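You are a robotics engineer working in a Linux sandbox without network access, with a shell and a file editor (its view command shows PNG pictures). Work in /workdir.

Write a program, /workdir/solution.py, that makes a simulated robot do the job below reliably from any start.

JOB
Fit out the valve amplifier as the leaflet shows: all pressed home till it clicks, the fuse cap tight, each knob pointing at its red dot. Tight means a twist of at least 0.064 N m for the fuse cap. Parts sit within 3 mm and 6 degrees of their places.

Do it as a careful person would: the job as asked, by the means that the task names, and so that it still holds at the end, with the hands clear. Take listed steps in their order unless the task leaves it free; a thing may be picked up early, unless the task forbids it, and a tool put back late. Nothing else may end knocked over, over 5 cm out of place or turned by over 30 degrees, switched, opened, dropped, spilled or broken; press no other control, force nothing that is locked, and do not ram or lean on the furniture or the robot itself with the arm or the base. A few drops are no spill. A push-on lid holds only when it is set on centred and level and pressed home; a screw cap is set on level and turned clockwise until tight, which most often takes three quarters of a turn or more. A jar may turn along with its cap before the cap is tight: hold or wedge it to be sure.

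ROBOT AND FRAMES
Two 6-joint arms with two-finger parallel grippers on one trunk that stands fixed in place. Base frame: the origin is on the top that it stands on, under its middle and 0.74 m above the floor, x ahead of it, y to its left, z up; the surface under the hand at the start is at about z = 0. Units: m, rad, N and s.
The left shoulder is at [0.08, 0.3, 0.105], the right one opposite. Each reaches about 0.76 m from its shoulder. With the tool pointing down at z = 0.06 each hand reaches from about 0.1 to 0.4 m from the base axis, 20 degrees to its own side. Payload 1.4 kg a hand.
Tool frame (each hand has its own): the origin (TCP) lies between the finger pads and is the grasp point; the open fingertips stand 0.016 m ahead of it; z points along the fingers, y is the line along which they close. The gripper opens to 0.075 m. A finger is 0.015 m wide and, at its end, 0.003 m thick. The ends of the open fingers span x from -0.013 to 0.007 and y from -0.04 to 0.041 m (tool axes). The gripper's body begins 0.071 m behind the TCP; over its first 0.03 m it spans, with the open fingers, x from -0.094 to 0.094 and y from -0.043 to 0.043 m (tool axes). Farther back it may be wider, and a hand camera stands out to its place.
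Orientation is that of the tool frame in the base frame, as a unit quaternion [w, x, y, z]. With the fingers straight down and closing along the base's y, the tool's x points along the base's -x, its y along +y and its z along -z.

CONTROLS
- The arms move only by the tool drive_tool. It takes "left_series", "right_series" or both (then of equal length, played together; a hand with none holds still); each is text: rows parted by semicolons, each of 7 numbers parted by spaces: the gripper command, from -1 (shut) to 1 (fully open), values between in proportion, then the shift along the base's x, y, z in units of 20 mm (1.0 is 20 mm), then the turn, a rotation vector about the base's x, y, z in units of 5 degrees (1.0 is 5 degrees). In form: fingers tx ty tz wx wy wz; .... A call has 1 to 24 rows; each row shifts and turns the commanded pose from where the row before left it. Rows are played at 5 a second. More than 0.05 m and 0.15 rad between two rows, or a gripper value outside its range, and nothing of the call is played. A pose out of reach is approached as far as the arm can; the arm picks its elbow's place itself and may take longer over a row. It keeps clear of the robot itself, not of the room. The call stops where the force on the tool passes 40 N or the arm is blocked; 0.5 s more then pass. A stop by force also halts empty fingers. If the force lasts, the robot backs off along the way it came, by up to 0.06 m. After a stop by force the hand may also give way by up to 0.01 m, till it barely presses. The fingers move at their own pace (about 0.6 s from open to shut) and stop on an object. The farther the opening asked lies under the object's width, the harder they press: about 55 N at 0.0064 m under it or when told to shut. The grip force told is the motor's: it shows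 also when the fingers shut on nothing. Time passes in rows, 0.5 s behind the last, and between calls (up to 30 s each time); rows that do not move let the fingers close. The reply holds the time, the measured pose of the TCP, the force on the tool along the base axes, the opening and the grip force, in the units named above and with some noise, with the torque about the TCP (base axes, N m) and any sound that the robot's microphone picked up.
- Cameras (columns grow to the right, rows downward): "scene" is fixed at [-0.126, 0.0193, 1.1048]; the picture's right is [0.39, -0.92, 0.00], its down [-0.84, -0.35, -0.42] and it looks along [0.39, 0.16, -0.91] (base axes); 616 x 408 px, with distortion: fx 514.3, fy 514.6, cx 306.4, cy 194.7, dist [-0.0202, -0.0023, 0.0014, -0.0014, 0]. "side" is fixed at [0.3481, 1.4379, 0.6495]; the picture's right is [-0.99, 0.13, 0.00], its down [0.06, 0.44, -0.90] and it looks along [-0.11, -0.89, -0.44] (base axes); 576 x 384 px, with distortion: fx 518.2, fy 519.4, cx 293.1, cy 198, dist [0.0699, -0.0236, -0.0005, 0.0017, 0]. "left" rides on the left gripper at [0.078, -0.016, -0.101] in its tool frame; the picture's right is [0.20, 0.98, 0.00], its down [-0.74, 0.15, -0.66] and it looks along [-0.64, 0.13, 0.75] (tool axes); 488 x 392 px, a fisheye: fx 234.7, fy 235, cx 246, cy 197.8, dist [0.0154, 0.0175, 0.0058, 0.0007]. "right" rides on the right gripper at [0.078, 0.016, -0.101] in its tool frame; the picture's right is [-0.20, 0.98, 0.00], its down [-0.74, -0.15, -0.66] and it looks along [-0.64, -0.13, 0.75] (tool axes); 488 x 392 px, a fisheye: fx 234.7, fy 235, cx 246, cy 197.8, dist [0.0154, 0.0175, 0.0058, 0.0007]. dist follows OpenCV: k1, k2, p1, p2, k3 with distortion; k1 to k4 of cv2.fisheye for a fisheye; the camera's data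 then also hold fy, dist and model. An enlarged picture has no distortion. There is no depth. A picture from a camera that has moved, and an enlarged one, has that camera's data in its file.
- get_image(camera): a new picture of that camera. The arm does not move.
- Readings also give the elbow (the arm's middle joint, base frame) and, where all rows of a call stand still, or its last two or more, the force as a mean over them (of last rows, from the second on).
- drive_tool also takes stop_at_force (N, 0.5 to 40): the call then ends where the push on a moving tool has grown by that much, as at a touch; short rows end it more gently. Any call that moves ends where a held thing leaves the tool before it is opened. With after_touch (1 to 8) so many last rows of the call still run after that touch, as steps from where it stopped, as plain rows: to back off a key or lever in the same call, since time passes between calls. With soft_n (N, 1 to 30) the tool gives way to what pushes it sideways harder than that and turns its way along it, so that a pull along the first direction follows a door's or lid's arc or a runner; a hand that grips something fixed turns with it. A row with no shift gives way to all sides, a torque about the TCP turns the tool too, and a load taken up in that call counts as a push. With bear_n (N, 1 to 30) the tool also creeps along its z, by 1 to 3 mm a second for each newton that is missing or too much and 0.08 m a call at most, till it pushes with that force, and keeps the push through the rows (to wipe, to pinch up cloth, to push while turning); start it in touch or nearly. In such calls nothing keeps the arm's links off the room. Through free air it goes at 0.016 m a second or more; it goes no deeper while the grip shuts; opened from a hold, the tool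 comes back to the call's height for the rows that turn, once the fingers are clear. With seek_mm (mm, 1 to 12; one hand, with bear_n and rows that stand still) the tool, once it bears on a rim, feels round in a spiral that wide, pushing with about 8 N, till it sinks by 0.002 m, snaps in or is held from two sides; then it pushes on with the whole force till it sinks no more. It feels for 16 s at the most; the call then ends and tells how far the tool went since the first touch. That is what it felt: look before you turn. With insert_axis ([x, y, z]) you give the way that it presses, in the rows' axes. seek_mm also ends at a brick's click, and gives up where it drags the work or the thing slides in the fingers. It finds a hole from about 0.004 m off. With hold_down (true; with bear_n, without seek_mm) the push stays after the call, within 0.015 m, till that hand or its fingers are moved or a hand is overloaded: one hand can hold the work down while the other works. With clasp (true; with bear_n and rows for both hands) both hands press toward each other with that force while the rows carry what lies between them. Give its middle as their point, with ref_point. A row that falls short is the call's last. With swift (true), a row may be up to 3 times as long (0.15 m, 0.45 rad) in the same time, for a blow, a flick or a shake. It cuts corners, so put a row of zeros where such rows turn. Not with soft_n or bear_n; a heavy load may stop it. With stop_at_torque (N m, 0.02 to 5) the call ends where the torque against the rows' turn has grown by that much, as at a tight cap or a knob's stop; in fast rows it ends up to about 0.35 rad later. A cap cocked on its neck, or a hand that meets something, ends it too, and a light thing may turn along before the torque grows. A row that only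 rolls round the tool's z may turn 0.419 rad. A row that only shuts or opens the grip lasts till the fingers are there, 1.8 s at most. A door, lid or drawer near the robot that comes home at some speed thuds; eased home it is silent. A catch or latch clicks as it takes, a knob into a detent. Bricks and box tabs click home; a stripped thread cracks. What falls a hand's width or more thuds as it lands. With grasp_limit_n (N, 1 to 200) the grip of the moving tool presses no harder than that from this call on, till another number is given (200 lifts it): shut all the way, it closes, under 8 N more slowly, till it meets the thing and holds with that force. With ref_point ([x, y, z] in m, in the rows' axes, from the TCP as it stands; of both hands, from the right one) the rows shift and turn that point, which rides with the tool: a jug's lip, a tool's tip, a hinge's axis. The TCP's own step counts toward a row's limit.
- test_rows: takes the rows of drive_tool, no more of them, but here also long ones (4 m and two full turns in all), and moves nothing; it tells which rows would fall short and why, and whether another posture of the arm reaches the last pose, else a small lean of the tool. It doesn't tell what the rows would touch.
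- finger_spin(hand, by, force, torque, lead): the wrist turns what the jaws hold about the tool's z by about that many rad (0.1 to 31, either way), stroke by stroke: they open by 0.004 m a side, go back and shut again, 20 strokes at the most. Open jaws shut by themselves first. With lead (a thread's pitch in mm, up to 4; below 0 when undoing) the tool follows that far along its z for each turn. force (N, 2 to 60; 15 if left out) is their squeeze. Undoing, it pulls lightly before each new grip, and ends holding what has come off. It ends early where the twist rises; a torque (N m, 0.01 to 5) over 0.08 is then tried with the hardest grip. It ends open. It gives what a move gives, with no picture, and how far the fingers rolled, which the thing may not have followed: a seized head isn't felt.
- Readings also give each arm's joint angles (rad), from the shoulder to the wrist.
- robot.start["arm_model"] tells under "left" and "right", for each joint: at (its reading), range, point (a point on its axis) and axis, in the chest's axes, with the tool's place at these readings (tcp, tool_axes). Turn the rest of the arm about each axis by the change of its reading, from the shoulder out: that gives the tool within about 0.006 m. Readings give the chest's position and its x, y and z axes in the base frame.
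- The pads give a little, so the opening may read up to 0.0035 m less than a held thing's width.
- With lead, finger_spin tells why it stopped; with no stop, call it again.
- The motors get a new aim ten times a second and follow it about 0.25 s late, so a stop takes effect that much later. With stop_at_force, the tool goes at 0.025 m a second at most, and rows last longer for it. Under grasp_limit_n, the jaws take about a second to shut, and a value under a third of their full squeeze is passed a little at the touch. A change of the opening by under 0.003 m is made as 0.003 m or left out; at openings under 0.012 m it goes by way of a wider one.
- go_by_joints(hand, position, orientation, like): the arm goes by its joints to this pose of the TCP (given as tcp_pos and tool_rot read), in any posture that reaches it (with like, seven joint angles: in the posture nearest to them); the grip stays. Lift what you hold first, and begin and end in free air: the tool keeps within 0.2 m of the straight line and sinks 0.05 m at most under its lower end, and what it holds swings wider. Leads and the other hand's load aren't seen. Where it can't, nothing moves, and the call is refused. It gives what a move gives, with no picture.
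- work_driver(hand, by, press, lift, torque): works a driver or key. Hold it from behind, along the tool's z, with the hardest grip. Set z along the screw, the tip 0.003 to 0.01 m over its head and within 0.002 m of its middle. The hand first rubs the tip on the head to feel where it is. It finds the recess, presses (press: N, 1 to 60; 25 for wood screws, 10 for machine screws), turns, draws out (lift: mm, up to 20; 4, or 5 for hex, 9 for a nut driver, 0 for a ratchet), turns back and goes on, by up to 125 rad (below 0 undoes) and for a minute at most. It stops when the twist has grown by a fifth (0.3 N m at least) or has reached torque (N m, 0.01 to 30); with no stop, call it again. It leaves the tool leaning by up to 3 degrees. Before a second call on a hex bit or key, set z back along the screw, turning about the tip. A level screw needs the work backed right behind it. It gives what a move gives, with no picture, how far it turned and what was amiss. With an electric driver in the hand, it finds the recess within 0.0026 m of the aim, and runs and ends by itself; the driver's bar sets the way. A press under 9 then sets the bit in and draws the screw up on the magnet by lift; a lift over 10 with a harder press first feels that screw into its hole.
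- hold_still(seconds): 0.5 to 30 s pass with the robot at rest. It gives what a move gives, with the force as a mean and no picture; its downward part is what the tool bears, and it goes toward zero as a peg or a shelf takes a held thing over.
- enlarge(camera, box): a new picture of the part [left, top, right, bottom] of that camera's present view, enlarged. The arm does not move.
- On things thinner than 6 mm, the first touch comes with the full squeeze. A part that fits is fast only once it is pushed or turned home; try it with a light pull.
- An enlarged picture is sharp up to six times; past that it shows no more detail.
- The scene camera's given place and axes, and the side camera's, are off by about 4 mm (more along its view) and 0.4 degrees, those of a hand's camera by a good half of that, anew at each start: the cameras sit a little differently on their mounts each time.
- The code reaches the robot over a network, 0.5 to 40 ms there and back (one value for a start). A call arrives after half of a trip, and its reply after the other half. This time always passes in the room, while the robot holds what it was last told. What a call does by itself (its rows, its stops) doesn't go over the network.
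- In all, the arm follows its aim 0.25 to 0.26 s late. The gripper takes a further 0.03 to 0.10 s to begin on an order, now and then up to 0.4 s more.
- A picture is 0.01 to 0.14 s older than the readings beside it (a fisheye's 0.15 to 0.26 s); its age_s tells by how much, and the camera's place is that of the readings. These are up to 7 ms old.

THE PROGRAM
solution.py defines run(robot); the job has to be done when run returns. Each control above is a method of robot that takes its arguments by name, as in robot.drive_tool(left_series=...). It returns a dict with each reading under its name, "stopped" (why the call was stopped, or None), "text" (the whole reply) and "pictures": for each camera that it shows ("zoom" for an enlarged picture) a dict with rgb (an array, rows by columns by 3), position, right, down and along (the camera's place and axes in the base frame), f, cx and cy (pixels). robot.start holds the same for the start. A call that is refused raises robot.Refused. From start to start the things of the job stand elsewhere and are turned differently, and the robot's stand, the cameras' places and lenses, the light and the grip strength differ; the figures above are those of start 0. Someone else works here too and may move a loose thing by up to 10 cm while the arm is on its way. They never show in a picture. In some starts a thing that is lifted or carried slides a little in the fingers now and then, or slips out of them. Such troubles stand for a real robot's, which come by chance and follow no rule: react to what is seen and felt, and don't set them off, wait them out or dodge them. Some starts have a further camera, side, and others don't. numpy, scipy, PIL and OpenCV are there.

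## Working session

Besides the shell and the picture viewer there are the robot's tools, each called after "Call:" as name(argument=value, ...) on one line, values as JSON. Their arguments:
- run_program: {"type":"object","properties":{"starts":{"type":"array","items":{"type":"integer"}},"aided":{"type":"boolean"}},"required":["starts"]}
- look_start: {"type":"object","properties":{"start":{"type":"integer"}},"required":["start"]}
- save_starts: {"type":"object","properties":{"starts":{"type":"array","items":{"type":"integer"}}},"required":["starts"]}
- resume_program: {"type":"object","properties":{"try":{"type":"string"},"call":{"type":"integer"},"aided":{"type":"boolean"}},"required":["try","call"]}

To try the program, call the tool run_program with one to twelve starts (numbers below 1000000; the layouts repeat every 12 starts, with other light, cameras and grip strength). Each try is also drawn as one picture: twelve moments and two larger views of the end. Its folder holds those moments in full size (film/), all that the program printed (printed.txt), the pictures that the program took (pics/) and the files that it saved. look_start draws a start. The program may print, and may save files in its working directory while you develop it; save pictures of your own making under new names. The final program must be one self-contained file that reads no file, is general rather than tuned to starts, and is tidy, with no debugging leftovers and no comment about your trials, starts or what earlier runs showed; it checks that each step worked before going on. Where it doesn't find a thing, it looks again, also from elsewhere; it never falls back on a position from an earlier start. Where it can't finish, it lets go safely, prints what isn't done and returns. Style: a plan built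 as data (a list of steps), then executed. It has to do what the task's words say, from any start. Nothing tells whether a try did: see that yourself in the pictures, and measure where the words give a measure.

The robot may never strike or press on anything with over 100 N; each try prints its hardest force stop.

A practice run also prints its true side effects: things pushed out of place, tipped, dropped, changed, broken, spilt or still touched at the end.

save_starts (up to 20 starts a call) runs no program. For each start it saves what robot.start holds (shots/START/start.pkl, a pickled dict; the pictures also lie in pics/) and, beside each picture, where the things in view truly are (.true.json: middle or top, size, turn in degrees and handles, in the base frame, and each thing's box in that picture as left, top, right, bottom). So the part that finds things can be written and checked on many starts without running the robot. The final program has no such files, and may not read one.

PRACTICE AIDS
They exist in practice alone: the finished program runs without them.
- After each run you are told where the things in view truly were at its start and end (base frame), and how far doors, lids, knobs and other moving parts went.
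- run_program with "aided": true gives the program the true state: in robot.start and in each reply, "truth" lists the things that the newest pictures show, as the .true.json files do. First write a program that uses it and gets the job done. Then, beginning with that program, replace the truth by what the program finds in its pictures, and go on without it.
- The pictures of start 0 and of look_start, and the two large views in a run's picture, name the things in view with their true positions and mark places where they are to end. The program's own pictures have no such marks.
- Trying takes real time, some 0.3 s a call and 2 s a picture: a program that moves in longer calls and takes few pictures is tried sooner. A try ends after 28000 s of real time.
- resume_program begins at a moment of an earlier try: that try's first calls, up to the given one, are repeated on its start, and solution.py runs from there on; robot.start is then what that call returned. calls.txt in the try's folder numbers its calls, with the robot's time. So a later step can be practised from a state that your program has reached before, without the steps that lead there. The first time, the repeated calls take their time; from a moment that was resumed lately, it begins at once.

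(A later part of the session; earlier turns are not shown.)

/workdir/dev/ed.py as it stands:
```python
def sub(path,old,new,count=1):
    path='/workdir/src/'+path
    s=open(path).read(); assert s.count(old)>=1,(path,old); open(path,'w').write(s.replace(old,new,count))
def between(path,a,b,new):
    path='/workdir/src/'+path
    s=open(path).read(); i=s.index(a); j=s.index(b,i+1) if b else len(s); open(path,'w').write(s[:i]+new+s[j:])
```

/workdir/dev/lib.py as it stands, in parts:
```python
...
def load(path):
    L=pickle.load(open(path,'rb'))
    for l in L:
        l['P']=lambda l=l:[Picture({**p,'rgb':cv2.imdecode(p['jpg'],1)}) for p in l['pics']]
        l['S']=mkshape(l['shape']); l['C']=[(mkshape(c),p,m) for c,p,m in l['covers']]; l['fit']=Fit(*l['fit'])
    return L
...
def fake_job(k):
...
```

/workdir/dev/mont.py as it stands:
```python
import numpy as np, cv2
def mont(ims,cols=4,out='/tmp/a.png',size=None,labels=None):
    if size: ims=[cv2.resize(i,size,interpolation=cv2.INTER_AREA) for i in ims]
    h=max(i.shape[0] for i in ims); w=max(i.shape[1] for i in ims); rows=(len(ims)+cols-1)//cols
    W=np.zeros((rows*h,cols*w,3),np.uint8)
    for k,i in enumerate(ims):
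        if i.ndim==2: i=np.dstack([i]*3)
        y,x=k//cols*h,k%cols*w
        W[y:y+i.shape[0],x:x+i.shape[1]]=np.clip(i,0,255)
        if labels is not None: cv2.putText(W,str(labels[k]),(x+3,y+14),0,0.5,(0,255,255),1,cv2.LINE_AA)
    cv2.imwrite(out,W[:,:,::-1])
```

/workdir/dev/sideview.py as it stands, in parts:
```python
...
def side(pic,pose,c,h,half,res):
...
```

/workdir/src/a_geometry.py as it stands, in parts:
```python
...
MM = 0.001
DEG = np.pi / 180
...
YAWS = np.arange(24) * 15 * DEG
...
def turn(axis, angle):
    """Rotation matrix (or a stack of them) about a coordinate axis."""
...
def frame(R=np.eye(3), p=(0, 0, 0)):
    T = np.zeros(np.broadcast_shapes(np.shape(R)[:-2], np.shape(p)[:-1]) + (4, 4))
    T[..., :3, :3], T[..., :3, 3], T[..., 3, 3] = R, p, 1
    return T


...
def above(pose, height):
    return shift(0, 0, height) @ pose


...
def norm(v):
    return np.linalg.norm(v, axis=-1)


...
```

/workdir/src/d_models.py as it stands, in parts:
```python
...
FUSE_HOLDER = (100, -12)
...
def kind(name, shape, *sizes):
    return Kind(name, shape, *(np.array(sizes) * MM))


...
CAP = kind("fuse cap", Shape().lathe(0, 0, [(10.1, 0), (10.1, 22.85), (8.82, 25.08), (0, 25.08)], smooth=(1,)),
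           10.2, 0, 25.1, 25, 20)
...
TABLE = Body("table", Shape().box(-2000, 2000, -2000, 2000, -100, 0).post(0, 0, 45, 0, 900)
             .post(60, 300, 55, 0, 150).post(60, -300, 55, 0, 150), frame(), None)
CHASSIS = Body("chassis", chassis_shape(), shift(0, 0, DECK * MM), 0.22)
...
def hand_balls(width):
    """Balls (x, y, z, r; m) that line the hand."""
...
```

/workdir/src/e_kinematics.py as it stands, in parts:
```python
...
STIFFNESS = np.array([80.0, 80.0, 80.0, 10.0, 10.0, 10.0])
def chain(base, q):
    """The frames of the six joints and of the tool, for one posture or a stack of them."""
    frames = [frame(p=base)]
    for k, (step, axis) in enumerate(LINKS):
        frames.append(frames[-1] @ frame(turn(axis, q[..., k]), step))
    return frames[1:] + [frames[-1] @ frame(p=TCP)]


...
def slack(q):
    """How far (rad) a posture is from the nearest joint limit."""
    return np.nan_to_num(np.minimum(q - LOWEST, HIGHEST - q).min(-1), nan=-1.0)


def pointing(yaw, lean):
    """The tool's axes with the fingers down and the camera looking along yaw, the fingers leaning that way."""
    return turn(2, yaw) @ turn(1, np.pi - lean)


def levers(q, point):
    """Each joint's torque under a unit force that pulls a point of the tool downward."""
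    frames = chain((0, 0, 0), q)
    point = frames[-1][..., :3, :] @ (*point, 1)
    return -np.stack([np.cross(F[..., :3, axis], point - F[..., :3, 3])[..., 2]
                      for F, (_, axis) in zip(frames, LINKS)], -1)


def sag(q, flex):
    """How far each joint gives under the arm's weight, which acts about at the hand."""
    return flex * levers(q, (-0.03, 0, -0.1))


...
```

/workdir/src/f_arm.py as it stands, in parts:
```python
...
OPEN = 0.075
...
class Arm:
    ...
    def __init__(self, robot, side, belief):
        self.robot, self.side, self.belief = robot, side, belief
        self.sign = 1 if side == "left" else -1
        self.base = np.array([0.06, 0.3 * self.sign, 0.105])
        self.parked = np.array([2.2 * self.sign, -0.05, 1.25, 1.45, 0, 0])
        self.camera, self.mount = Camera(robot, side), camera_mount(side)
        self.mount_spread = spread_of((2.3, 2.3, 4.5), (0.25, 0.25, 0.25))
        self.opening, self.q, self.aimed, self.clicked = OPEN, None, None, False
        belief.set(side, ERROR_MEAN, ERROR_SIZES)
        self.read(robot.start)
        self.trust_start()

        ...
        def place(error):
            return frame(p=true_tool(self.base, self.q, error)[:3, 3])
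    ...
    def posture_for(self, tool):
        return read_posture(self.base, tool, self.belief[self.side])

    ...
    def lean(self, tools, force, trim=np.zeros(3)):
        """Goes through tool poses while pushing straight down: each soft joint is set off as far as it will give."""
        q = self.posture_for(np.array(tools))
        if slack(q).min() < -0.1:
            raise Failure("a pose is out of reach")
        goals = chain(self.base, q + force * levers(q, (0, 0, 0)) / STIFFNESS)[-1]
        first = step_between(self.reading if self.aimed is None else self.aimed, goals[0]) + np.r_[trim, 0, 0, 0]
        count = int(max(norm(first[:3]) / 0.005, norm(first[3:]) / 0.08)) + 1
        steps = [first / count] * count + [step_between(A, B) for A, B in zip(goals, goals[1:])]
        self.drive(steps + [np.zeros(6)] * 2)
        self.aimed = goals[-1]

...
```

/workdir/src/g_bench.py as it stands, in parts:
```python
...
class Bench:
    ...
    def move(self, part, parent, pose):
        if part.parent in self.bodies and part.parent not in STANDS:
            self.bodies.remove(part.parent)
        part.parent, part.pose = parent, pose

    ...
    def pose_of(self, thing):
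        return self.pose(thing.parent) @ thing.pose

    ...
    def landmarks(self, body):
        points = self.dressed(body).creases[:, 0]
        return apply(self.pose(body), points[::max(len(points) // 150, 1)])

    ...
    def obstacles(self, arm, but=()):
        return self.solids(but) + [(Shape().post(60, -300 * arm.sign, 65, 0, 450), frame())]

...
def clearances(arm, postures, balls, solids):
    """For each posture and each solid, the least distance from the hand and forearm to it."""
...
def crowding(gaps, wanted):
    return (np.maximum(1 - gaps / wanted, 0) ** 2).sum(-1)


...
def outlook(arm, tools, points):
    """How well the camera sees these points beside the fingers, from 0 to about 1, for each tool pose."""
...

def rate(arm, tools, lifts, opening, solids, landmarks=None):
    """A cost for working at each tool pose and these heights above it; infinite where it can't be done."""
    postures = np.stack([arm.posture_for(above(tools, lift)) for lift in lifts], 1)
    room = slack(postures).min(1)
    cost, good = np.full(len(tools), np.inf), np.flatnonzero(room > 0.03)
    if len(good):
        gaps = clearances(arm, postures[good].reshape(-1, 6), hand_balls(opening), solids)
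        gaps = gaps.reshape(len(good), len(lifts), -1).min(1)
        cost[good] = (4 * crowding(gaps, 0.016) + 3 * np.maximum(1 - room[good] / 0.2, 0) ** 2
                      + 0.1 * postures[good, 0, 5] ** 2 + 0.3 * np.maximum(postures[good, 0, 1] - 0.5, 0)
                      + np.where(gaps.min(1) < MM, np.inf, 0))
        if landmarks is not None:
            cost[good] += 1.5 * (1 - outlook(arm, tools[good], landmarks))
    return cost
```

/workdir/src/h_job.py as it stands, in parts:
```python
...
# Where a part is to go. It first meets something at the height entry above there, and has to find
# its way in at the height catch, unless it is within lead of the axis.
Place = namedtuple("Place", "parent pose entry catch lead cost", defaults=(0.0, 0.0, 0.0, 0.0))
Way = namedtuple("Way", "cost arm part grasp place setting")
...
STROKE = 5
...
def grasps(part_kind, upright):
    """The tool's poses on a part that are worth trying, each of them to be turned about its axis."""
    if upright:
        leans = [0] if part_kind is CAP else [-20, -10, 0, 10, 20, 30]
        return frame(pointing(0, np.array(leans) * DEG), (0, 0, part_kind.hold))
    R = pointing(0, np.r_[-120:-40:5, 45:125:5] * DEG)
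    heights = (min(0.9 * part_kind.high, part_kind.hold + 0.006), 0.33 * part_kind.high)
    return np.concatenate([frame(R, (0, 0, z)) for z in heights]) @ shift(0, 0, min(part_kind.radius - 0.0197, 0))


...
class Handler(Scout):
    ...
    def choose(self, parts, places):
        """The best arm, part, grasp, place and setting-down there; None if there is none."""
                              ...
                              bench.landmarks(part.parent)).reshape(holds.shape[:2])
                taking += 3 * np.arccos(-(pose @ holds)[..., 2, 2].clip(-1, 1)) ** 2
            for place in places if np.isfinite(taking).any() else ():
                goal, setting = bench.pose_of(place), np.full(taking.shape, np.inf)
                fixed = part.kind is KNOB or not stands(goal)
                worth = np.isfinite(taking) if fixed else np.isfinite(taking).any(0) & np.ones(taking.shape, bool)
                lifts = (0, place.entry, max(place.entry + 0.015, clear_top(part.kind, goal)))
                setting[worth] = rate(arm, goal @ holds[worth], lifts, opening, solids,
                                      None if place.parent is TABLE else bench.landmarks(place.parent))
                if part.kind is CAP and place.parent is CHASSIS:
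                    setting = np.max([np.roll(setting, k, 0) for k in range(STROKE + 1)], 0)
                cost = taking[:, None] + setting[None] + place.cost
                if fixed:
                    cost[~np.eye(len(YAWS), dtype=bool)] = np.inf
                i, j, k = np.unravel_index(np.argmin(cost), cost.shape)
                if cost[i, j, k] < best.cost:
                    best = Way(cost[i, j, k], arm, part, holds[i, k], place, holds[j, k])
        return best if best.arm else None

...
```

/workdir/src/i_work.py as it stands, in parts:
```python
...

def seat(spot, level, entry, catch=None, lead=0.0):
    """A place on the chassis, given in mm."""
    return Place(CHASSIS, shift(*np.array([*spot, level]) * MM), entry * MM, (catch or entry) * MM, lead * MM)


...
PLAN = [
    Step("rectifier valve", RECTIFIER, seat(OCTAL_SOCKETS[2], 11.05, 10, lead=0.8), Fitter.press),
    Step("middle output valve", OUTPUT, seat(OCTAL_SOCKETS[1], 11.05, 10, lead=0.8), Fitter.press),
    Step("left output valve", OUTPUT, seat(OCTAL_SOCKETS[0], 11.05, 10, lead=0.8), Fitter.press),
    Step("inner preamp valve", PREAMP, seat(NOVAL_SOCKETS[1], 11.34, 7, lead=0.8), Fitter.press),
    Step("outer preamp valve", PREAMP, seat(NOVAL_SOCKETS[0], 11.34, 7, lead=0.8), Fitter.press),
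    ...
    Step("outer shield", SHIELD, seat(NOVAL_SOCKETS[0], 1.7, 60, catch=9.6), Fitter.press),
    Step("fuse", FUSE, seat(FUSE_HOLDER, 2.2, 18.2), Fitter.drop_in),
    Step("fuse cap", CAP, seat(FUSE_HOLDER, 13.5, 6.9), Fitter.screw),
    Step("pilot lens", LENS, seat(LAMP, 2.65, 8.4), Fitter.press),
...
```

```bash
cd /workdir/dev && cat > c3.py <<'E'
from lib import *
from scipy.optimize import minimize
Q,Y,SG=pickle.load(open('/tmp/qy.pkl','rb')); sg=np.where(np.array(SG)=='left',1,-1)
F=chain(np.array([0,0,0.105]),Q); T=F[-1]
B=hand_balls(0.045); P=np.einsum('nij,pj->npi',T[:,:3,:3],B[:,:3])+T[:,None,:3,3]
keep=((np.hypot(P[...,0],P[...,1])-B[:,3]).min(1)<0.11)|(abs(Q[:,0])>1.4); Y=Y[keep]; sg=sg[keep]; T=T[keep]; F=[f[keep] for f in F]; Q=Q[keep]
def boxd(P,c,h):
    d=abs(P-c)-h; return norm(np.maximum(d,0))+np.minimum(d.max(-1),0)
def seg(P,a,b):
    d=b-a; t=np.clip(((P-a[:,None])*d[:,None]).sum(-1)/(d*d).sum(-1)[:,None],0,1); return norm(P-a[:,None]-t[...,None]*d[:,None])
def model(p,parts=False):
    # hand: corner points
    hx0,hx1,hy,hz,cx,cz,cr,tr=p[:8]
    H=np.array([(x,y,hz,0) for x in (hx0,hx1) for y in (-hy,hy)]+[(hx0,0,hz,0),(cx,0,cz,cr),(0,0.024,0.016,tr),(0,-0.024,0.016,tr)])
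    P=np.einsum('nij,pj->npi',T[:,:3,:3],H[:,:3])+T[:,None,:3,3]
    bx,bhx,bhy,bh,br,ur,mr,pr,ph=p[8:]
    a=(boxd(P,np.array([bx,0,0]),np.array([bhx,bhy,bh]))-br-H[:,3]).min(1)
    b=(seg(P,F[1][:,:3,3],F[2][:,:3,3])-ur-H[:,3]).min(1)
    c=(np.hypot(P[...,0]+0.06,P[...,1]+0.3*sg[:,None])-mr-H[:,3]).min(1)
    d=(np.hypot(np.hypot(P[...,0],P[...,1]),np.maximum(P[...,2]-ph,0))-pr-H[:,3]).min(1)
    return np.array([a,b,c,d]) if parts else np.minimum(np.minimum(a,b),np.minimum(c,d))
def loss(p):
    z=model(p)/0.003*(2*Y-1); return np.minimum(np.logaddexp(0,z),5+0.1*z.clip(0)).sum()
p=np.array([-0.094,0.008,0.043,-0.065,0.085,-0.11,0.02,0.0, 0,0.04,0.09,0.01,0.03,0.03,0.08,0.055,0.08])
for _ in range(2):
    r=minimize(lambda x:loss(x/100),p*100,method='BFGS',options=dict(maxiter=80,eps=1e-3)); p=r.x/100
    m=model(p); print(round(r.fun),(p*1000).round(0),'missed',((m>0)&(Y==1)).sum(),'false',((m<0)&(Y==0)).sum(),'of',Y.sum(),np.percentile(m[Y==1],[90,97,99,100]).round(3),np.bincount(model(p,True).argmin(0)[Y==1]))
E
python c3.py
```

```text
520 [ -55.  -10.   36.  -41.   89. -103.  -11.  -14.   -3.   32.  103.   43.   30.   51.   57.   93.   88.] missed 107 false 91 of 813 [0.001 0.009 0.014 0.024] [114  38  15 646]
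520 [ -55.  -10.   36.  -41.   89. -103.  -11.  -14.   -3.   32.  103.   43.   30.   51.   57.   93.   88.] missed 107 false 91 of 813 [0.001 0.009 0.014 0.024] [114  38  15 646]
```

```bash
cd /workdir/dev && python - <<'E'
from ed import *
sub('e_kinematics.py','''def pointing(yaw, lean):''','''def self_gap(base, q):
    """About how far the hand is from where the controller keeps it off the arm's foot and upper arm and the mast."""
    frames = chain((0, 0, base[2]), q)
    corners = [(-55, 36, -41, 0), (-55, -36, -41, 0), (-10, 36, -41, 0), (-10, -36, -41, 0), (89, 0, -103, -11),
               (0, 24, 16, -14), (0, -24, 16, -14)]
    corners = np.array(corners) * MM
    points = corners[:, :3] @ frames[-1][..., :3, :3].swapaxes(-1, -2) + frames[-1][..., None, :3, 3]
    shoulder, upper = frames[1][..., None, :3, 3], frames[1][..., None, :3, 2]
    gaps = [norm(points - points.clip((0, 0, 0), (0, 0, 0.088))) - 0.093,
            norm(points - points.clip((-0.035, -0.103, 0), (0.029, 0.103, 0.043))) - 0.03,
            norm(np.cross(points - shoulder, upper)) - 0.051,
            norm(points[..., :2] + base[:2]) - 0.057]
    return (np.min(gaps, 0) - corners[:, 3]).min(-1)


def pointing(yaw, lean):''')
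sub('e_kinematics.py','''def sag(q, flex):''','''def pushing(q, force):
    """What to ask of the soft joints for the tool to push down with a force while they stay at q."""
    return q + force * levers(q, (0, 0, 0)) / STIFFNESS


def sag(q, flex):''')
sub('f_arm.py','chain(self.base, q + force * levers(q, (0, 0, 0)) / STIFFNESS)[-1]','chain(self.base, pushing(q, force))[-1]')
sub('f_arm.py','''        self.opening, self.q, self.aimed, self.clicked = OPEN, None, None, False
''','''        self.opening, self.q, self.aimed, self.clicked, self.shunned = OPEN, None, None, False, []
''')
between('g_bench.py','def rate(',None,'''def rate(arm, tools, lifts, opening, solids, landmarks=None, force=0.0):
    """A cost for working at each tool pose and these heights above it; infinite where it can't be done."""
    postures = np.stack([arm.posture_for(above(tools, lift)) for lift in lifts], 1)
    cost, good = np.full(len(tools), np.inf), np.flatnonzero(slack(postures).min(1) > 0.03)
    if len(good):
        postures = postures[good]
        asked = np.concatenate([postures, pushing(postures[:, :1], force)], 1)
        room, inner = slack(asked).min(1), self_gap(arm.base, asked).min(1)
        gaps = clearances(arm, postures.reshape(-1, 6), hand_balls(opening), solids)
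        gaps = gaps.reshape(len(good), len(lifts), -1).min(1)
        cost[good] = (4 * crowding(gaps, 0.016) + 3 * crowding(room[:, None], 0.2) + 10 * crowding(inner[:, None], 0.03)
                      + 0.1 * postures[:, 0, 5] ** 2 + 0.3 * np.maximum(postures[:, 0, 1] - 0.5, 0)
                      + sum(3 * np.exp(-(norm(postures[:, 0] - q) / 0.5) ** 2) for q in arm.shunned)
                      + np.where((gaps.min(1) < MM) | (room < 0) | (inner < 0), np.inf, 0))
        if landmarks is not None:
            cost[good] += 1.5 * (1 - outlook(arm, tools[good], landmarks))
    return cost


''')
sub('h_job.py','''        leans = [0] if part_kind is CAP else [-20, -10, 0, 10, 20, 30]
        return frame(pointing(0, np.array(leans) * DEG), (0, 0, part_kind.hold))''','''        return frame(pointing(0, np.arange(-30, 31, 10) * DEG), (0, 0, part_kind.hold))''')
sub('h_job.py','''                                      None if place.parent is TABLE else bench.landmarks(place.parent))
                if part.kind is CAP and place.parent is CHASSIS:
                    setting = np.max([np.roll(setting, k, 0) for k in range(STROKE + 1)], 0)
''','''                                      None if place.parent is TABLE else bench.landmarks(place.parent), place.force)
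''')
sub('h_job.py','''# its way in at the height catch, unless it is within lead of the axis.
Place = namedtuple("Place", "parent pose entry catch lead cost", defaults=(0.0, 0.0, 0.0, 0.0))''','''# its way in at the height catch, unless it is within lead of the axis. It may take about this force.
Place = namedtuple("Place", "parent pose entry catch lead force cost", defaults=(0.0, 0.0, 0.0, 0.0, 0.0))''')
sub('i_work.py','''def seat(spot, level, entry, catch=None, lead=0.0):''','''def seat(spot, level, entry, catch=None, lead=0.0, force=30):''')
sub('i_work.py','(catch or entry) * MM, lead * MM)','(catch or entry) * MM, lead * MM, force)')
sub('i_work.py','seat(FUSE_HOLDER, 2.2, 18.2)','seat(FUSE_HOLDER, 2.2, 18.2, force=6)')
sub('i_work.py','seat(FUSE_HOLDER, 13.5, 6.9)','seat(FUSE_HOLDER, 18, 2.4, force=3)')
E
cat > f6.py <<'E'
from lib import *
Q,Y,SG=pickle.load(open('/tmp/qy.pkl','rb')); m=np.array(SG)=='left'; g=self_gap(np.array([0.06,0.3,0.105]),Q[m]); print(((g>0)&(Y[m]==1)).sum(),((g<0)&(Y[m]==0)).sum(),Y[m].sum())
print('start5 case',[self_gap(np.array([0.06,0.3,0.105]),pushing(np.array([0.0975,-0.3249,2.2653,1.2057,-0.0015,0.0974]),f)).round(4) for f in (0,10,20,30)])
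for k in map(int,sys.argv[1:]):
    job=fake_job(k); b=job.bench; out=[]
    for st in PLAN:
        ps=[p for p in b.parts if p.kind is st.kind and not p.fitted]
        w=job.choose(ps,[st.place])
        if w is None: out.append(st.kind.name[:4]+' NONE'); part=ps[0]
        else:
            part=w.part; a=w.arm; q0=a.posture_for(b.pose_of(part)@w.grasp); q1=pushing(a.posture_for(b.pose_of(st.place)@w.setting),st.place.force)
            g=min(self_gap(a.base,q0),self_gap(a.base,q1))
            out.append(f'{st.kind.name[:4]} {a.side[0]}{w.cost:.1f} L{np.arctan2(w.grasp[2,0],-w.grasp[2,2])/-DEG:.0f}'+(f' g{g/MM:.0f}' if g<0.03 else ''))
        b.move(part,CHASSIS,st.place.pose); part.fitted=True
        if st.kind is CAP:
            holds=frame(turn(2,YAWS))[:,None]@grasps(CAP,True); best=[]
            for a in job.arms:
                c=rate(a,b.pose_of(part)@holds.reshape(-1,4,4),(-0.0045,0.03),0.03,b.obstacles(a,[part]),b.landmarks(CHASSIS),3).reshape(24,-1)
                c=np.max([np.roll(c,j,0) for j in range(6)],0); best.append(c.min(0).round(1))
            out.append('screw '+str(np.min(best,0)[2:5]))
    print(k,' | '.join(out))
E
(python f6.py 0 1 2 3 4 5 > /tmp/o1 &  python f6.py 6 7 8 9 10 11 > /tmp/o2; wait); cat /tmp/o1; tail -n +3 /tmp/o2
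```

```text
42 72 405
start5 case [np.float64(0.0184), np.float64(0.0172), np.float64(0.0158), np.float64(0.0106)]
0 rect l0.8 L10 | outp l1.6 L30 | outp l2.2 L30 | prea l2.7 L20 g29 | prea l2.1 L10 | valv l3.0 L30 | valv l2.5 L30 | fuse l4.4 L0 | fuse l2.8 L30 | screw [7.  4.3 3.8] | pilo l6.8 L0 | knob l4.3 L0 | knob l4.2 L10 | knob l4.5 L10
1 rect l0.9 L20 | outp l1.3 L20 g29 | outp l1.3 L20 | prea l1.7 L10 | prea l10.5 L0 g7 | valv l2.2 L20 | valv r4.7 L10 g21 | fuse r4.6 L30 | fuse r2.8 L30 | screw [inf inf 2.7] | pilo l7.4 L10 | knob l3.8 L0 | knob r3.9 L0 | knob r4.5 L20
2 rect l1.0 L20 | outp l1.8 L20 g29 | outp l1.4 L20 | prea l2.2 L-10 | prea l4.9 L-20 g23 | valv l2.9 L30 | valv NONE | fuse r4.1 L0 | fuse r2.1 L0 | screw [inf 4.6 3.9] | pilo r6.8 L0 | knob l4.4 L10 | knob r4.1 L10 | knob l6.0 L30
3 rect l0.7 L10 | outp l1.0 L10 | outp l1.2 L10 | prea l2.1 L10 | prea l9.1 L-10 g12 | valv r2.8 L20 | valv r2.3 L20 | fuse r6.0 L30 | fuse r4.5 L-30 | screw [3.6 1.9 2.2] | pilo l7.5 L30 | knob l5.8 L0 | knob r8.0 L-20 g19 | knob NONE
4 rect l0.8 L10 | outp l1.7 L30 | outp l2.2 L30 | prea l2.8 L30 | prea l2.0 L10 | valv l3.3 L30 | valv l2.7 L20 | fuse l4.3 L0 | fuse l2.6 L0 | screw [4.  4.3 3.8] | pilo l6.7 L0 | knob l4.6 L0 g30 | knob l4.0 L0 | knob l4.6 L0
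5 rect l0.8 L10 | outp l1.9 L10 | outp l1.9 L20 | prea l2.8 L20 g26 | prea l2.1 L10 | valv l3.9 L20 g27 | valv l2.3 L10 | fuse l4.4 L0 | fuse l2.7 L0 | screw [4.  4.3 3.8] | pilo l6.7 L0 | knob l5.7 L-10 g22 | knob l4.0 L0 g28 | knob r4.8 L30
6 rect l0.8 L10 | outp l1.6 L30 | outp l2.1 L30 | prea l3.9 L10 | prea l2.3 L10 | valv l6.0 L10 | valv l7.7 L20 g10 | fuse l4.2 L0 | fuse l2.5 L0 | screw [4.2 2.6 3.8] | pilo l6.7 L0 | knob l7.2 L-10 g29 | knob l3.8 L0 | knob l4.4 L0
7 rect l0.7 L20 | outp l1.1 L10 | outp l1.1 L10 | prea l1.9 L10 | prea l8.5 L-10 g26 | valv r3.0 L30 | valv r2.2 L20 | fuse r5.9 L30 | fuse r4.9 L30 | screw [3.2 1.9 2.2] | pilo l7.4 L30 | knob r4.2 L10 g25 | knob r4.5 L30 | knob r6.4 L30
8 rect l0.8 L20 | outp l1.8 L-20 | outp l1.8 L20 | prea l2.2 L-10 | prea l2.9 L-10 | valv r3.9 L-30 | valv r3.8 L30 | fuse r3.8 L10 | fuse r1.9 L10 | screw [inf 2.2 2.1] | pilo r8.9 L10 g29 | knob r4.5 L-10 | knob r4.1 L10 | knob r4.2 L10
9 rect r0.8 L10 | outp r1.5 L10 | outp r1.7 L20 | prea r2.3 L30 | prea r2.1 L10 | valv r3.3 L20 | valv r1.9 L10 | fuse r4.4 L-10 | fuse r2.6 L0 | screw [6.5 6.8 4.5] | pilo r6.7 L0 | knob r4.2 L0 | knob r4.1 L10 | knob r4.5 L20
10 rect l0.8 L20 | outp l3.1 L20 | outp l3.5 L20 g27 | prea l1.7 L10 | prea l2.1 L10 | valv l2.0 L10 | valv l2.9 L20 | fuse l3.9 L0 | fuse l2.2 L0 | screw [3.6 2.  2.3] | pilo l6.6 L0 | knob l3.6 L0 | knob l3.7 L0 | knob l4.1 L0
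11 rect l0.9 L10 | outp l1.3 L20 g29 | outp l1.4 L20 | prea l1.7 L10 | prea l10.4 L0 g7 | valv l2.2 L20 | valv r5.4 L10 g19 | fuse r4.6 L30 | fuse r2.8 L30 | screw [inf 3.8 2.6] | pilo l7.3 L10 | knob r3.7 L0 | knob r4.1 L10 | knob r4.5 L20
```

```bash
cd /workdir && wc -l src/*.py dev/hooks.py && cat mk.sh && cat src/a_geometry.py src/e_kinematics.py src/f_arm.py
```

```text
  117 src/a_geometry.py
  142 src/b_shape.py
  240 src/c_vision.py
  168 src/d_models.py
  133 src/e_kinematics.py
  159 src/f_arm.py
  182 src/g_bench.py
  465 src/h_job.py
  195 src/i_work.py
   92 dev/hooks.py
 1893 total
#!/bin/sh
cd /workdir; cat src/[a-y]*.py dev/hooks.py "$@" > solution.py; python -m py_compile solution.py
import itertools
import re
from collections import namedtuple

import cv2
import numpy as np
from scipy.optimize import least_squares
from scipy.spatial import ConvexHull
from scipy.spatial.transform import Rotation

MM = 0.001
DEG = np.pi / 180
UP = np.array([0.0, 0.0, 1.0])
YAWS = np.arange(24) * 15 * DEG


class Failure(Exception):
    """Something that did not work out."""


# ---------------------------------------------------------------- geometry

def turn(axis, angle):
    """Rotation matrix (or a stack of them) about a coordinate axis."""
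    c, s = np.cos(angle), np.sin(angle)
    i, j = (axis + 1) % 3, (axis + 2) % 3
    R = np.zeros(np.shape(angle) + (3, 3))
    R[..., axis, axis] = 1
    R[..., i, i], R[..., j, j], R[..., j, i], R[..., i, j] = c, c, s, -s
    return R


def frame(R=np.eye(3), p=(0, 0, 0)):
    T = np.zeros(np.broadcast_shapes(np.shape(R)[:-2], np.shape(p)[:-1]) + (4, 4))
    T[..., :3, :3], T[..., :3, 3], T[..., 3, 3] = R, p, 1
    return T


def shift(x, y, z):
    return frame(p=(x, y, z))


def above(pose, height):
    return shift(0, 0, height) @ pose


def flat(x, y, yaw, z=0.0):
    return frame(turn(2, yaw), (x, y, z))


def inv(T):
    return frame(T[:3, :3].T, -T[:3, :3].T @ T[:3, 3])


def apply(T, points):
    return np.asarray(points) @ T[:3, :3].T + T[:3, 3]


def rotvec(R):
    return Rotation.from_matrix(R).as_rotvec()


def rotmat(v):
    return Rotation.from_rotvec(v).as_matrix()


def nudge(d):
    """The small motion (shift, rotation vector) as a frame."""
    return frame(rotmat(d[3:6]), d[:3])


def twist(T):
    return np.r_[T[:3, 3], rotvec(T[:3, :3])]


def yaw_of(T):
    return np.arctan2(T[1, 0], T[0, 0])


def tilt_of(T):
    return np.arccos(np.clip(T[2, 2], -1, 1))


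def place_of(T):
    return np.r_[T[:2, 3], yaw_of(T)]


def wrap(angle):
    return (angle + np.pi) % (2 * np.pi) - np.pi


def norm(v):
    return np.linalg.norm(v, axis=-1)


def unit(v):
    return v / (norm(v)[..., None] + 1e-12)


def swing(a, b):
    """The least rotation that takes direction a to direction b."""
    axis = np.cross(a, b)
    return rotmat(unit(axis) * np.arctan2(norm(axis), a @ b))


def spread_of(millimetres, degrees):
    return np.diag(np.r_[np.array(millimetres) * MM, np.array(degrees) * DEG] ** 2)


def carry_spread(T):
    """Maps a small motion given in frame T to the same motion in T's parent."""
    R, A = T[:3, :3], np.zeros((6, 6))
    A[:3, :3] = A[3:, 3:] = R
    A[:3, 3:] = np.cross(T[:3, 3], R.T).T
    return A


# ---------------------------------------------------------------- the arm's geometry and its reading errors

LINKS = [((0, 0, 0), 2), ((0.02, 0, 0), 1), ((0, 0, 0.264), 1), ((-0.06, 0, 0.245), 1), ((0, 0, 0.074), 0), ((0, 0, 0), 2)]
TCP = np.array([0.044, 0, 0.1664])
LOWEST = np.array([-2.58, -1.536, 0.3, -1.536, -1.536, -2.059])
HIGHEST = np.array([2.58, 2.059, 3.054, 1.536, 1.536, 2.059])
STIFFNESS = np.array([80.0, 80.0, 80.0, 10.0, 10.0, 10.0])


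def chain(base, q):
    """The frames of the six joints and of the tool, for one posture or a stack of them."""
    frames = [frame(p=base)]
    for k, (step, axis) in enumerate(LINKS):
        frames.append(frames[-1] @ frame(turn(axis, q[..., k]), step))
    return frames[1:] + [frames[-1] @ frame(p=TCP)]


def solve(base, T):
    """The joint angles for a tool pose or a stack of them; not a number where it is out of reach."""
    R = T[..., :3, :3]
    x, y, z = np.moveaxis(T[..., :3, 3] - R @ TCP - base, -1, 0)
    pan = np.arctan2(y, x)
    L = turn(2, -pan) @ R
    pitch = np.arctan2(L[..., 0, 2], L[..., 2, 2]) % (2 * np.pi)
    r, z = np.hypot(x, y) - 0.02 - 0.074 * np.sin(pitch), z - 0.074 * np.cos(pitch)
    upper, fore = 0.264, np.hypot(0.06, 0.245)
    cosine = (r * r + z * z - upper ** 2 - fore ** 2) / (2 * upper * fore)
    bend = np.arccos(np.where(abs(cosine) <= 1, cosine, np.nan))
    shoulder = np.arctan2(r, z) - np.arctan2(fore * np.sin(bend), upper + fore * np.cos(bend))
    elbow = bend + np.arctan2(0.06, 0.245)
    return np.stack([pan, shoulder, elbow, pitch - shoulder - elbow, -np.arcsin(L[..., 1, 2].clip(-1, 1)),
                     np.arctan2(L[..., 1, 0], L[..., 1, 1])], -1)


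def slack(q):
    """How far (rad) a posture is from the nearest joint limit."""
    return np.nan_to_num(np.minimum(q - LOWEST, HIGHEST - q).min(-1), nan=-1.0)


def self_gap(base, q):
    """About how far the hand is from where the controller keeps it off the arm's foot and upper arm and the mast."""
    frames = chain((0, 0, base[2]), q)
    corners = [(-55, 36, -41, 0), (-55, -36, -41, 0), (-10, 36, -41, 0), (-10, -36, -41, 0), (89, 0, -103, -11),
               (0, 24, 16, -14), (0, -24, 16, -14)]
    corners = np.array(corners) * MM
    points = corners[:, :3] @ frames[-1][..., :3, :3].swapaxes(-1, -2) + frames[-1][..., None, :3, 3]
    shoulder, upper = frames[1][..., None, :3, 3], frames[1][..., None, :3, 2]
    gaps = [norm(points - points.clip((0, 0, 0), (0, 0, 0.088))) - 0.093,
            norm(points - points.clip((-0.035, -0.103, 0), (0.029, 0.103, 0.043))) - 0.03,
            norm(np.cross(points - shoulder, upper)) - 0.051,
            norm(points[..., :2] + base[:2]) - 0.057]
    return (np.min(gaps, 0) - corners[:, 3]).min(-1)


def pointing(yaw, lean):
    """The tool's axes with the fingers down and the camera looking along yaw, the fingers leaning that way."""
    return turn(2, yaw) @ turn(1, np.pi - lean)


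def levers(q, point):
    """Each joint's torque under a unit force that pulls a point of the tool downward."""
    frames = chain((0, 0, 0), q)
    point = frames[-1][..., :3, :] @ (*point, 1)
    return -np.stack([np.cross(F[..., :3, axis], point - F[..., :3, 3])[..., 2]
                      for F, (_, axis) in zip(frames, LINKS)], -1)


def pushing(q, force):
    """What to ask of the soft joints for the tool to push down with a force while they stay at q."""
    return q + force * levers(q, (0, 0, 0)) / STIFFNESS


def sag(q, flex):
    """How far each joint gives under the arm's weight, which acts about at the hand."""
    return flex * levers(q, (-0.03, 0, -0.1))


def true_tool(base, q, error):
    """The tool's true pose. The error holds the joints' offsets and flex, the stand's shift and a local rest."""
    offsets, flex, stand, rest = error.reshape(4, 6)
    return frame(p=base) @ nudge(stand) @ chain((0, 0, 0), q + offsets + sag(q, flex))[-1] @ nudge(rest)


def read_posture(base, T, error):
    """The joint readings at which the tool truly has the pose T."""
    offsets, flex, stand, rest = error.reshape(4, 6)
    q = solve((0, 0, 0), inv(frame(p=base) @ nudge(stand)) @ T @ inv(nudge(rest))) - offsets
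    return q - sag(q - sag(q, flex), flex)


class Belief:
    """A Kalman filter over named groups of numbers: each arm's errors and each thing's place."""

    def __init__(self):
        self.mean, self.spread, self.index = np.zeros(0), np.zeros((0, 0)), {}

    def __getitem__(self, name):
        return self.mean[self.index[name]]

    def set(self, name, mean, sizes):
        if name not in self.index:
            self.index[name] = len(self.mean) + np.arange(len(mean))
            self.mean, self.spread = np.pad(self.mean, (0, len(mean))), np.pad(self.spread, (0, len(mean)))
        self.fade(self.index[name], 0.0, sizes)
        self.mean[self.index[name]] = mean

    def fade(self, index, keep, sizes):
        self.mean[index] *= keep
        self.spread[index] *= keep
        self.spread[:, index] *= keep
        self.loosen(index, np.sqrt(1 - keep ** 2) * np.asarray(sizes))

    def loosen(self, index, sizes):
        self.spread[index, index] += np.square(sizes)

    def expect(self, model, names):
        """The pose that a model of these groups predicts, its slope by all numbers, and its spread."""
        values = [self[name] for name in names]
        pose, slope = model(*values), np.zeros((6, len(self.mean)))
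        for k, name in enumerate(names):
            for step, column in zip(1e-6 * np.eye(len(values[k])), self.index[name]):
                slope[:, column] = twist(inv(pose) @ model(*values[:k], values[k] + step, *values[k + 1:])) / 1e-6
        return pose, slope, slope @ self.spread @ slope.T + 1e-10 * np.eye(6)

    def correct(self, model, names, pose, spread):
        """Takes in a pose and its spread, both found with the expected ones as their prior."""
        _, slope, before = self.expect(model, names)
        gain = self.spread @ slope.T @ np.linalg.inv(before)
        for _ in range(3):
            self.mean += gain @ twist(inv(model(*[self[name] for name in names])) @ pose)
        self.spread -= gain @ (before - spread) @ gain.T


# ---------------------------------------------------------------- driving an arm

OPEN = 0.075
REST_SIZES = np.r_[[1.2 * MM] * 3, [0.5 * DEG] * 3]
ERROR_MEAN = np.r_[np.zeros(6), 0, 0.017, 0.023, 0.008, 0, 0, 0.005, 0, 0.001, 0, -0.9 * DEG, 0, np.zeros(6)]
ERROR_SIZES = np.r_[np.array([0.4, 0.7, 1.3, 1.6, 2.0, 2.0]) * DEG, 0, 0.008, 0.01, 0.01, 0.01, 0,
                    [20 * MM] * 3, [0.5 * DEG] * 3, REST_SIZES]


def step_between(A, B):
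    return np.r_[B[:3, 3] - A[:3, 3], rotvec(B[:3, :3] @ A[:3, :3].T)]


class Arm:
    """One arm. Postures are in joint readings; tool poses are true ones, as far as the belief knows them."""

    def __init__(self, robot, side, belief):
        self.robot, self.side, self.belief = robot, side, belief
        self.sign = 1 if side == "left" else -1
        self.base = np.array([0.06, 0.3 * self.sign, 0.105])
        self.parked = np.array([2.2 * self.sign, -0.05, 1.25, 1.45, 0, 0])
        self.camera, self.mount = Camera(robot, side), camera_mount(side)
        self.mount_spread = spread_of((2.3, 2.3, 4.5), (0.25, 0.25, 0.25))
        self.opening, self.q, self.aimed, self.clicked, self.shunned = OPEN, None, None, False, []
        belief.set(side, ERROR_MEAN, ERROR_SIZES)
        self.read(robot.start)
        self.trust_start()

    def trust_start(self):
        """At the start the TCP's place is read well, though its axes are not."""
        def place(error):
            return frame(p=true_tool(self.base, self.q, error)[:3, 3])
        expected, _, before = self.belief.expect(place, [self.side])
        gain = before @ np.linalg.inv(before + (3 * MM) ** 2 * np.eye(6))
        step = gain @ twist(inv(expected) @ frame(p=self.reading[:3, 3]))
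        self.belief.correct(place, [self.side], expected @ nudge(step), before - gain @ before)

    def read(self, reply):
        w, x, y, z = reply[self.side + "_tool_rot"]
        self.reading = frame(Rotation.from_quat([x, y, z, w]).as_matrix(), reply[self.side + "_tcp_pos"])
        self.width = reply[self.side + "_gripper_width"]
        self.torque = reply[self.side + "_ft_torque"][2]
        for sound in re.findall(r"snap|pop", " ".join(re.findall(r"heard:.*", reply.get("text", "")))):
            self.clicked = sound == "snap"
        before, self.q = self.q, solve(self.base, self.reading)
        if before is not None:
            keep = np.exp(-0.03 - norm(self.q - before) / 0.8)
            self.belief.fade(self.belief.index[self.side][-6:], keep, REST_SIZES)
        return reply

    @property
    def tool(self):
        return self.tool_at(self.q)

    @property
    def eye(self):
        return self.tool @ self.mount

    def tool_at(self, q):
        return true_tool(self.base, q, self.belief[self.side])

    def posture_for(self, tool):
        return read_posture(self.base, tool, self.belief[self.side])

    def drive(self, steps, **options):
        """Plays steps of (shift, rotation vector) in the base's axes."""
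        grip = np.clip(2 * self.opening / OPEN - 1, -1, 1)
        rows = [" ".join(f"{v:.4f}" for v in (grip, *step[:3] / 0.02, *step[3:] / (5 * DEG))) for step in np.array(steps)]
        for k in range(0, len(rows), 24):
            reply = self.read(self.robot.drive_tool(**{self.side + "_series": ";".join(rows[k:k + 24])}, **options))
            if reply["stopped"]:
                self.aimed = None
                raise Failure(f"the {self.side} arm was stopped: {reply['stopped']}")

    def wait(self, rows=1, **options):
        self.drive(np.zeros((rows, 6)), **options)

    def set_opening(self, opening, **options):
        self.opening = opening
        self.wait(2, **options)

    def follow(self, readings):
        self.aimed = None
        self.drive([step_between(A, B) for A, B in zip([self.reading, *readings], readings)])

    def glide(self, *postures):
        """Goes through the postures, straight in the joints."""
        readings = []
        for a, b in zip([self.q, *postures], postures):
            for count in itertools.count(1):
                poses = chain(self.base, np.linspace(a, b, count + 1))[-1]
                turned = norm(rotvec(poses[1:, :3, :3] @ poses[:-1, :3, :3].transpose(0, 2, 1)))
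                if turned.max() < 0.12 and norm(np.diff(poses[:, :3, 3], axis=0)).max() < 0.03:
                    break
            readings += list(poses[1:])
        self.follow(readings)

    def slide(self, tool, pace=0.012):
        """Goes straight to a tool pose."""
        q = self.posture_for(tool)
        if slack(q) < -0.05:
            raise Failure("a pose is out of reach")
        goal = chain(self.base, q)[-1]
        way, turned = goal[:3, 3] - self.reading[:3, 3], rotvec(goal[:3, :3] @ self.reading[:3, :3].T)
        count = int(max(norm(way) / pace, norm(turned) / 0.08)) + 1
        self.follow([frame(rotmat(turned * k) @ self.reading[:3, :3], self.reading[:3, 3] + way * k)
                     for k in np.arange(1, count + 1) / count])

    def rise(self, height, pace=0.012):
        """Goes straight up by height, or as far as the arm reaches."""
        for share in (1.0, 0.8, 0.6, 0.4, 0.2):
            if slack(self.posture_for(above(self.tool, share * height))) > -0.02:
                return self.slide(above(self.tool, share * height), pace)

    def reach(self, tool, near=0.6 * MM, tries=4):
        """Goes to a tool pose and makes up for the joints' friction."""
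        for _ in range(tries):
            self.slide(tool)
            miss = twist(inv(self.tool) @ tool)
            if norm(miss[:3]) < near and norm(miss[3:]) < near / 0.05:
                break

    def lean(self, tools, force, trim=np.zeros(3)):
        """Goes through tool poses while pushing straight down: each soft joint is set off as far as it will give."""
        q = self.posture_for(np.array(tools))
        if slack(q).min() < -0.1:
            raise Failure("a pose is out of reach")
        goals = chain(self.base, pushing(q, force))[-1]
        first = step_between(self.reading if self.aimed is None else self.aimed, goals[0]) + np.r_[trim, 0, 0, 0]
        count = int(max(norm(first[:3]) / 0.005, norm(first[3:]) / 0.08)) + 1
        steps = [first / count] * count + [step_between(A, B) for A, B in zip(goals, goals[1:])]
        self.drive(steps + [np.zeros(6)] * 2)
        self.aimed = goals[-1]

    def relax(self):
        """Takes all load off what the hand holds or touches."""
        for _ in range(2):
            self.lean([self.tool], 0)

    def mean_torque(self, count):
        """The torque on the tool about the vertical, as a mean of several readings."""
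        readings = []
        for _ in range(count):
            self.wait()
            readings.append(self.torque)
        return np.mean(readings)

    def find_mount(self):
        """Refines where the camera sits on the hand from how it sees the empty fingers."""
        shape, prior = hand_shape(self.width), inv(self.mount)
        wide = self.camera.wide()
        close = self.camera.close_up(wide, apply(prior, shape.creases[:, 0]))
        carry = carry_spread(self.mount)
        fit = fit_shape([close, wide], shape, prior, carry @ self.mount_spread @ carry.T)
        if fit.share > 0.4:
            self.mount, carry = inv(fit.pose), carry_spread(fit.pose)
            self.mount_spread = carry @ fit.spread @ carry.T + spread_of((0.2, 0.2, 0.2), (0, 0, 0))
```

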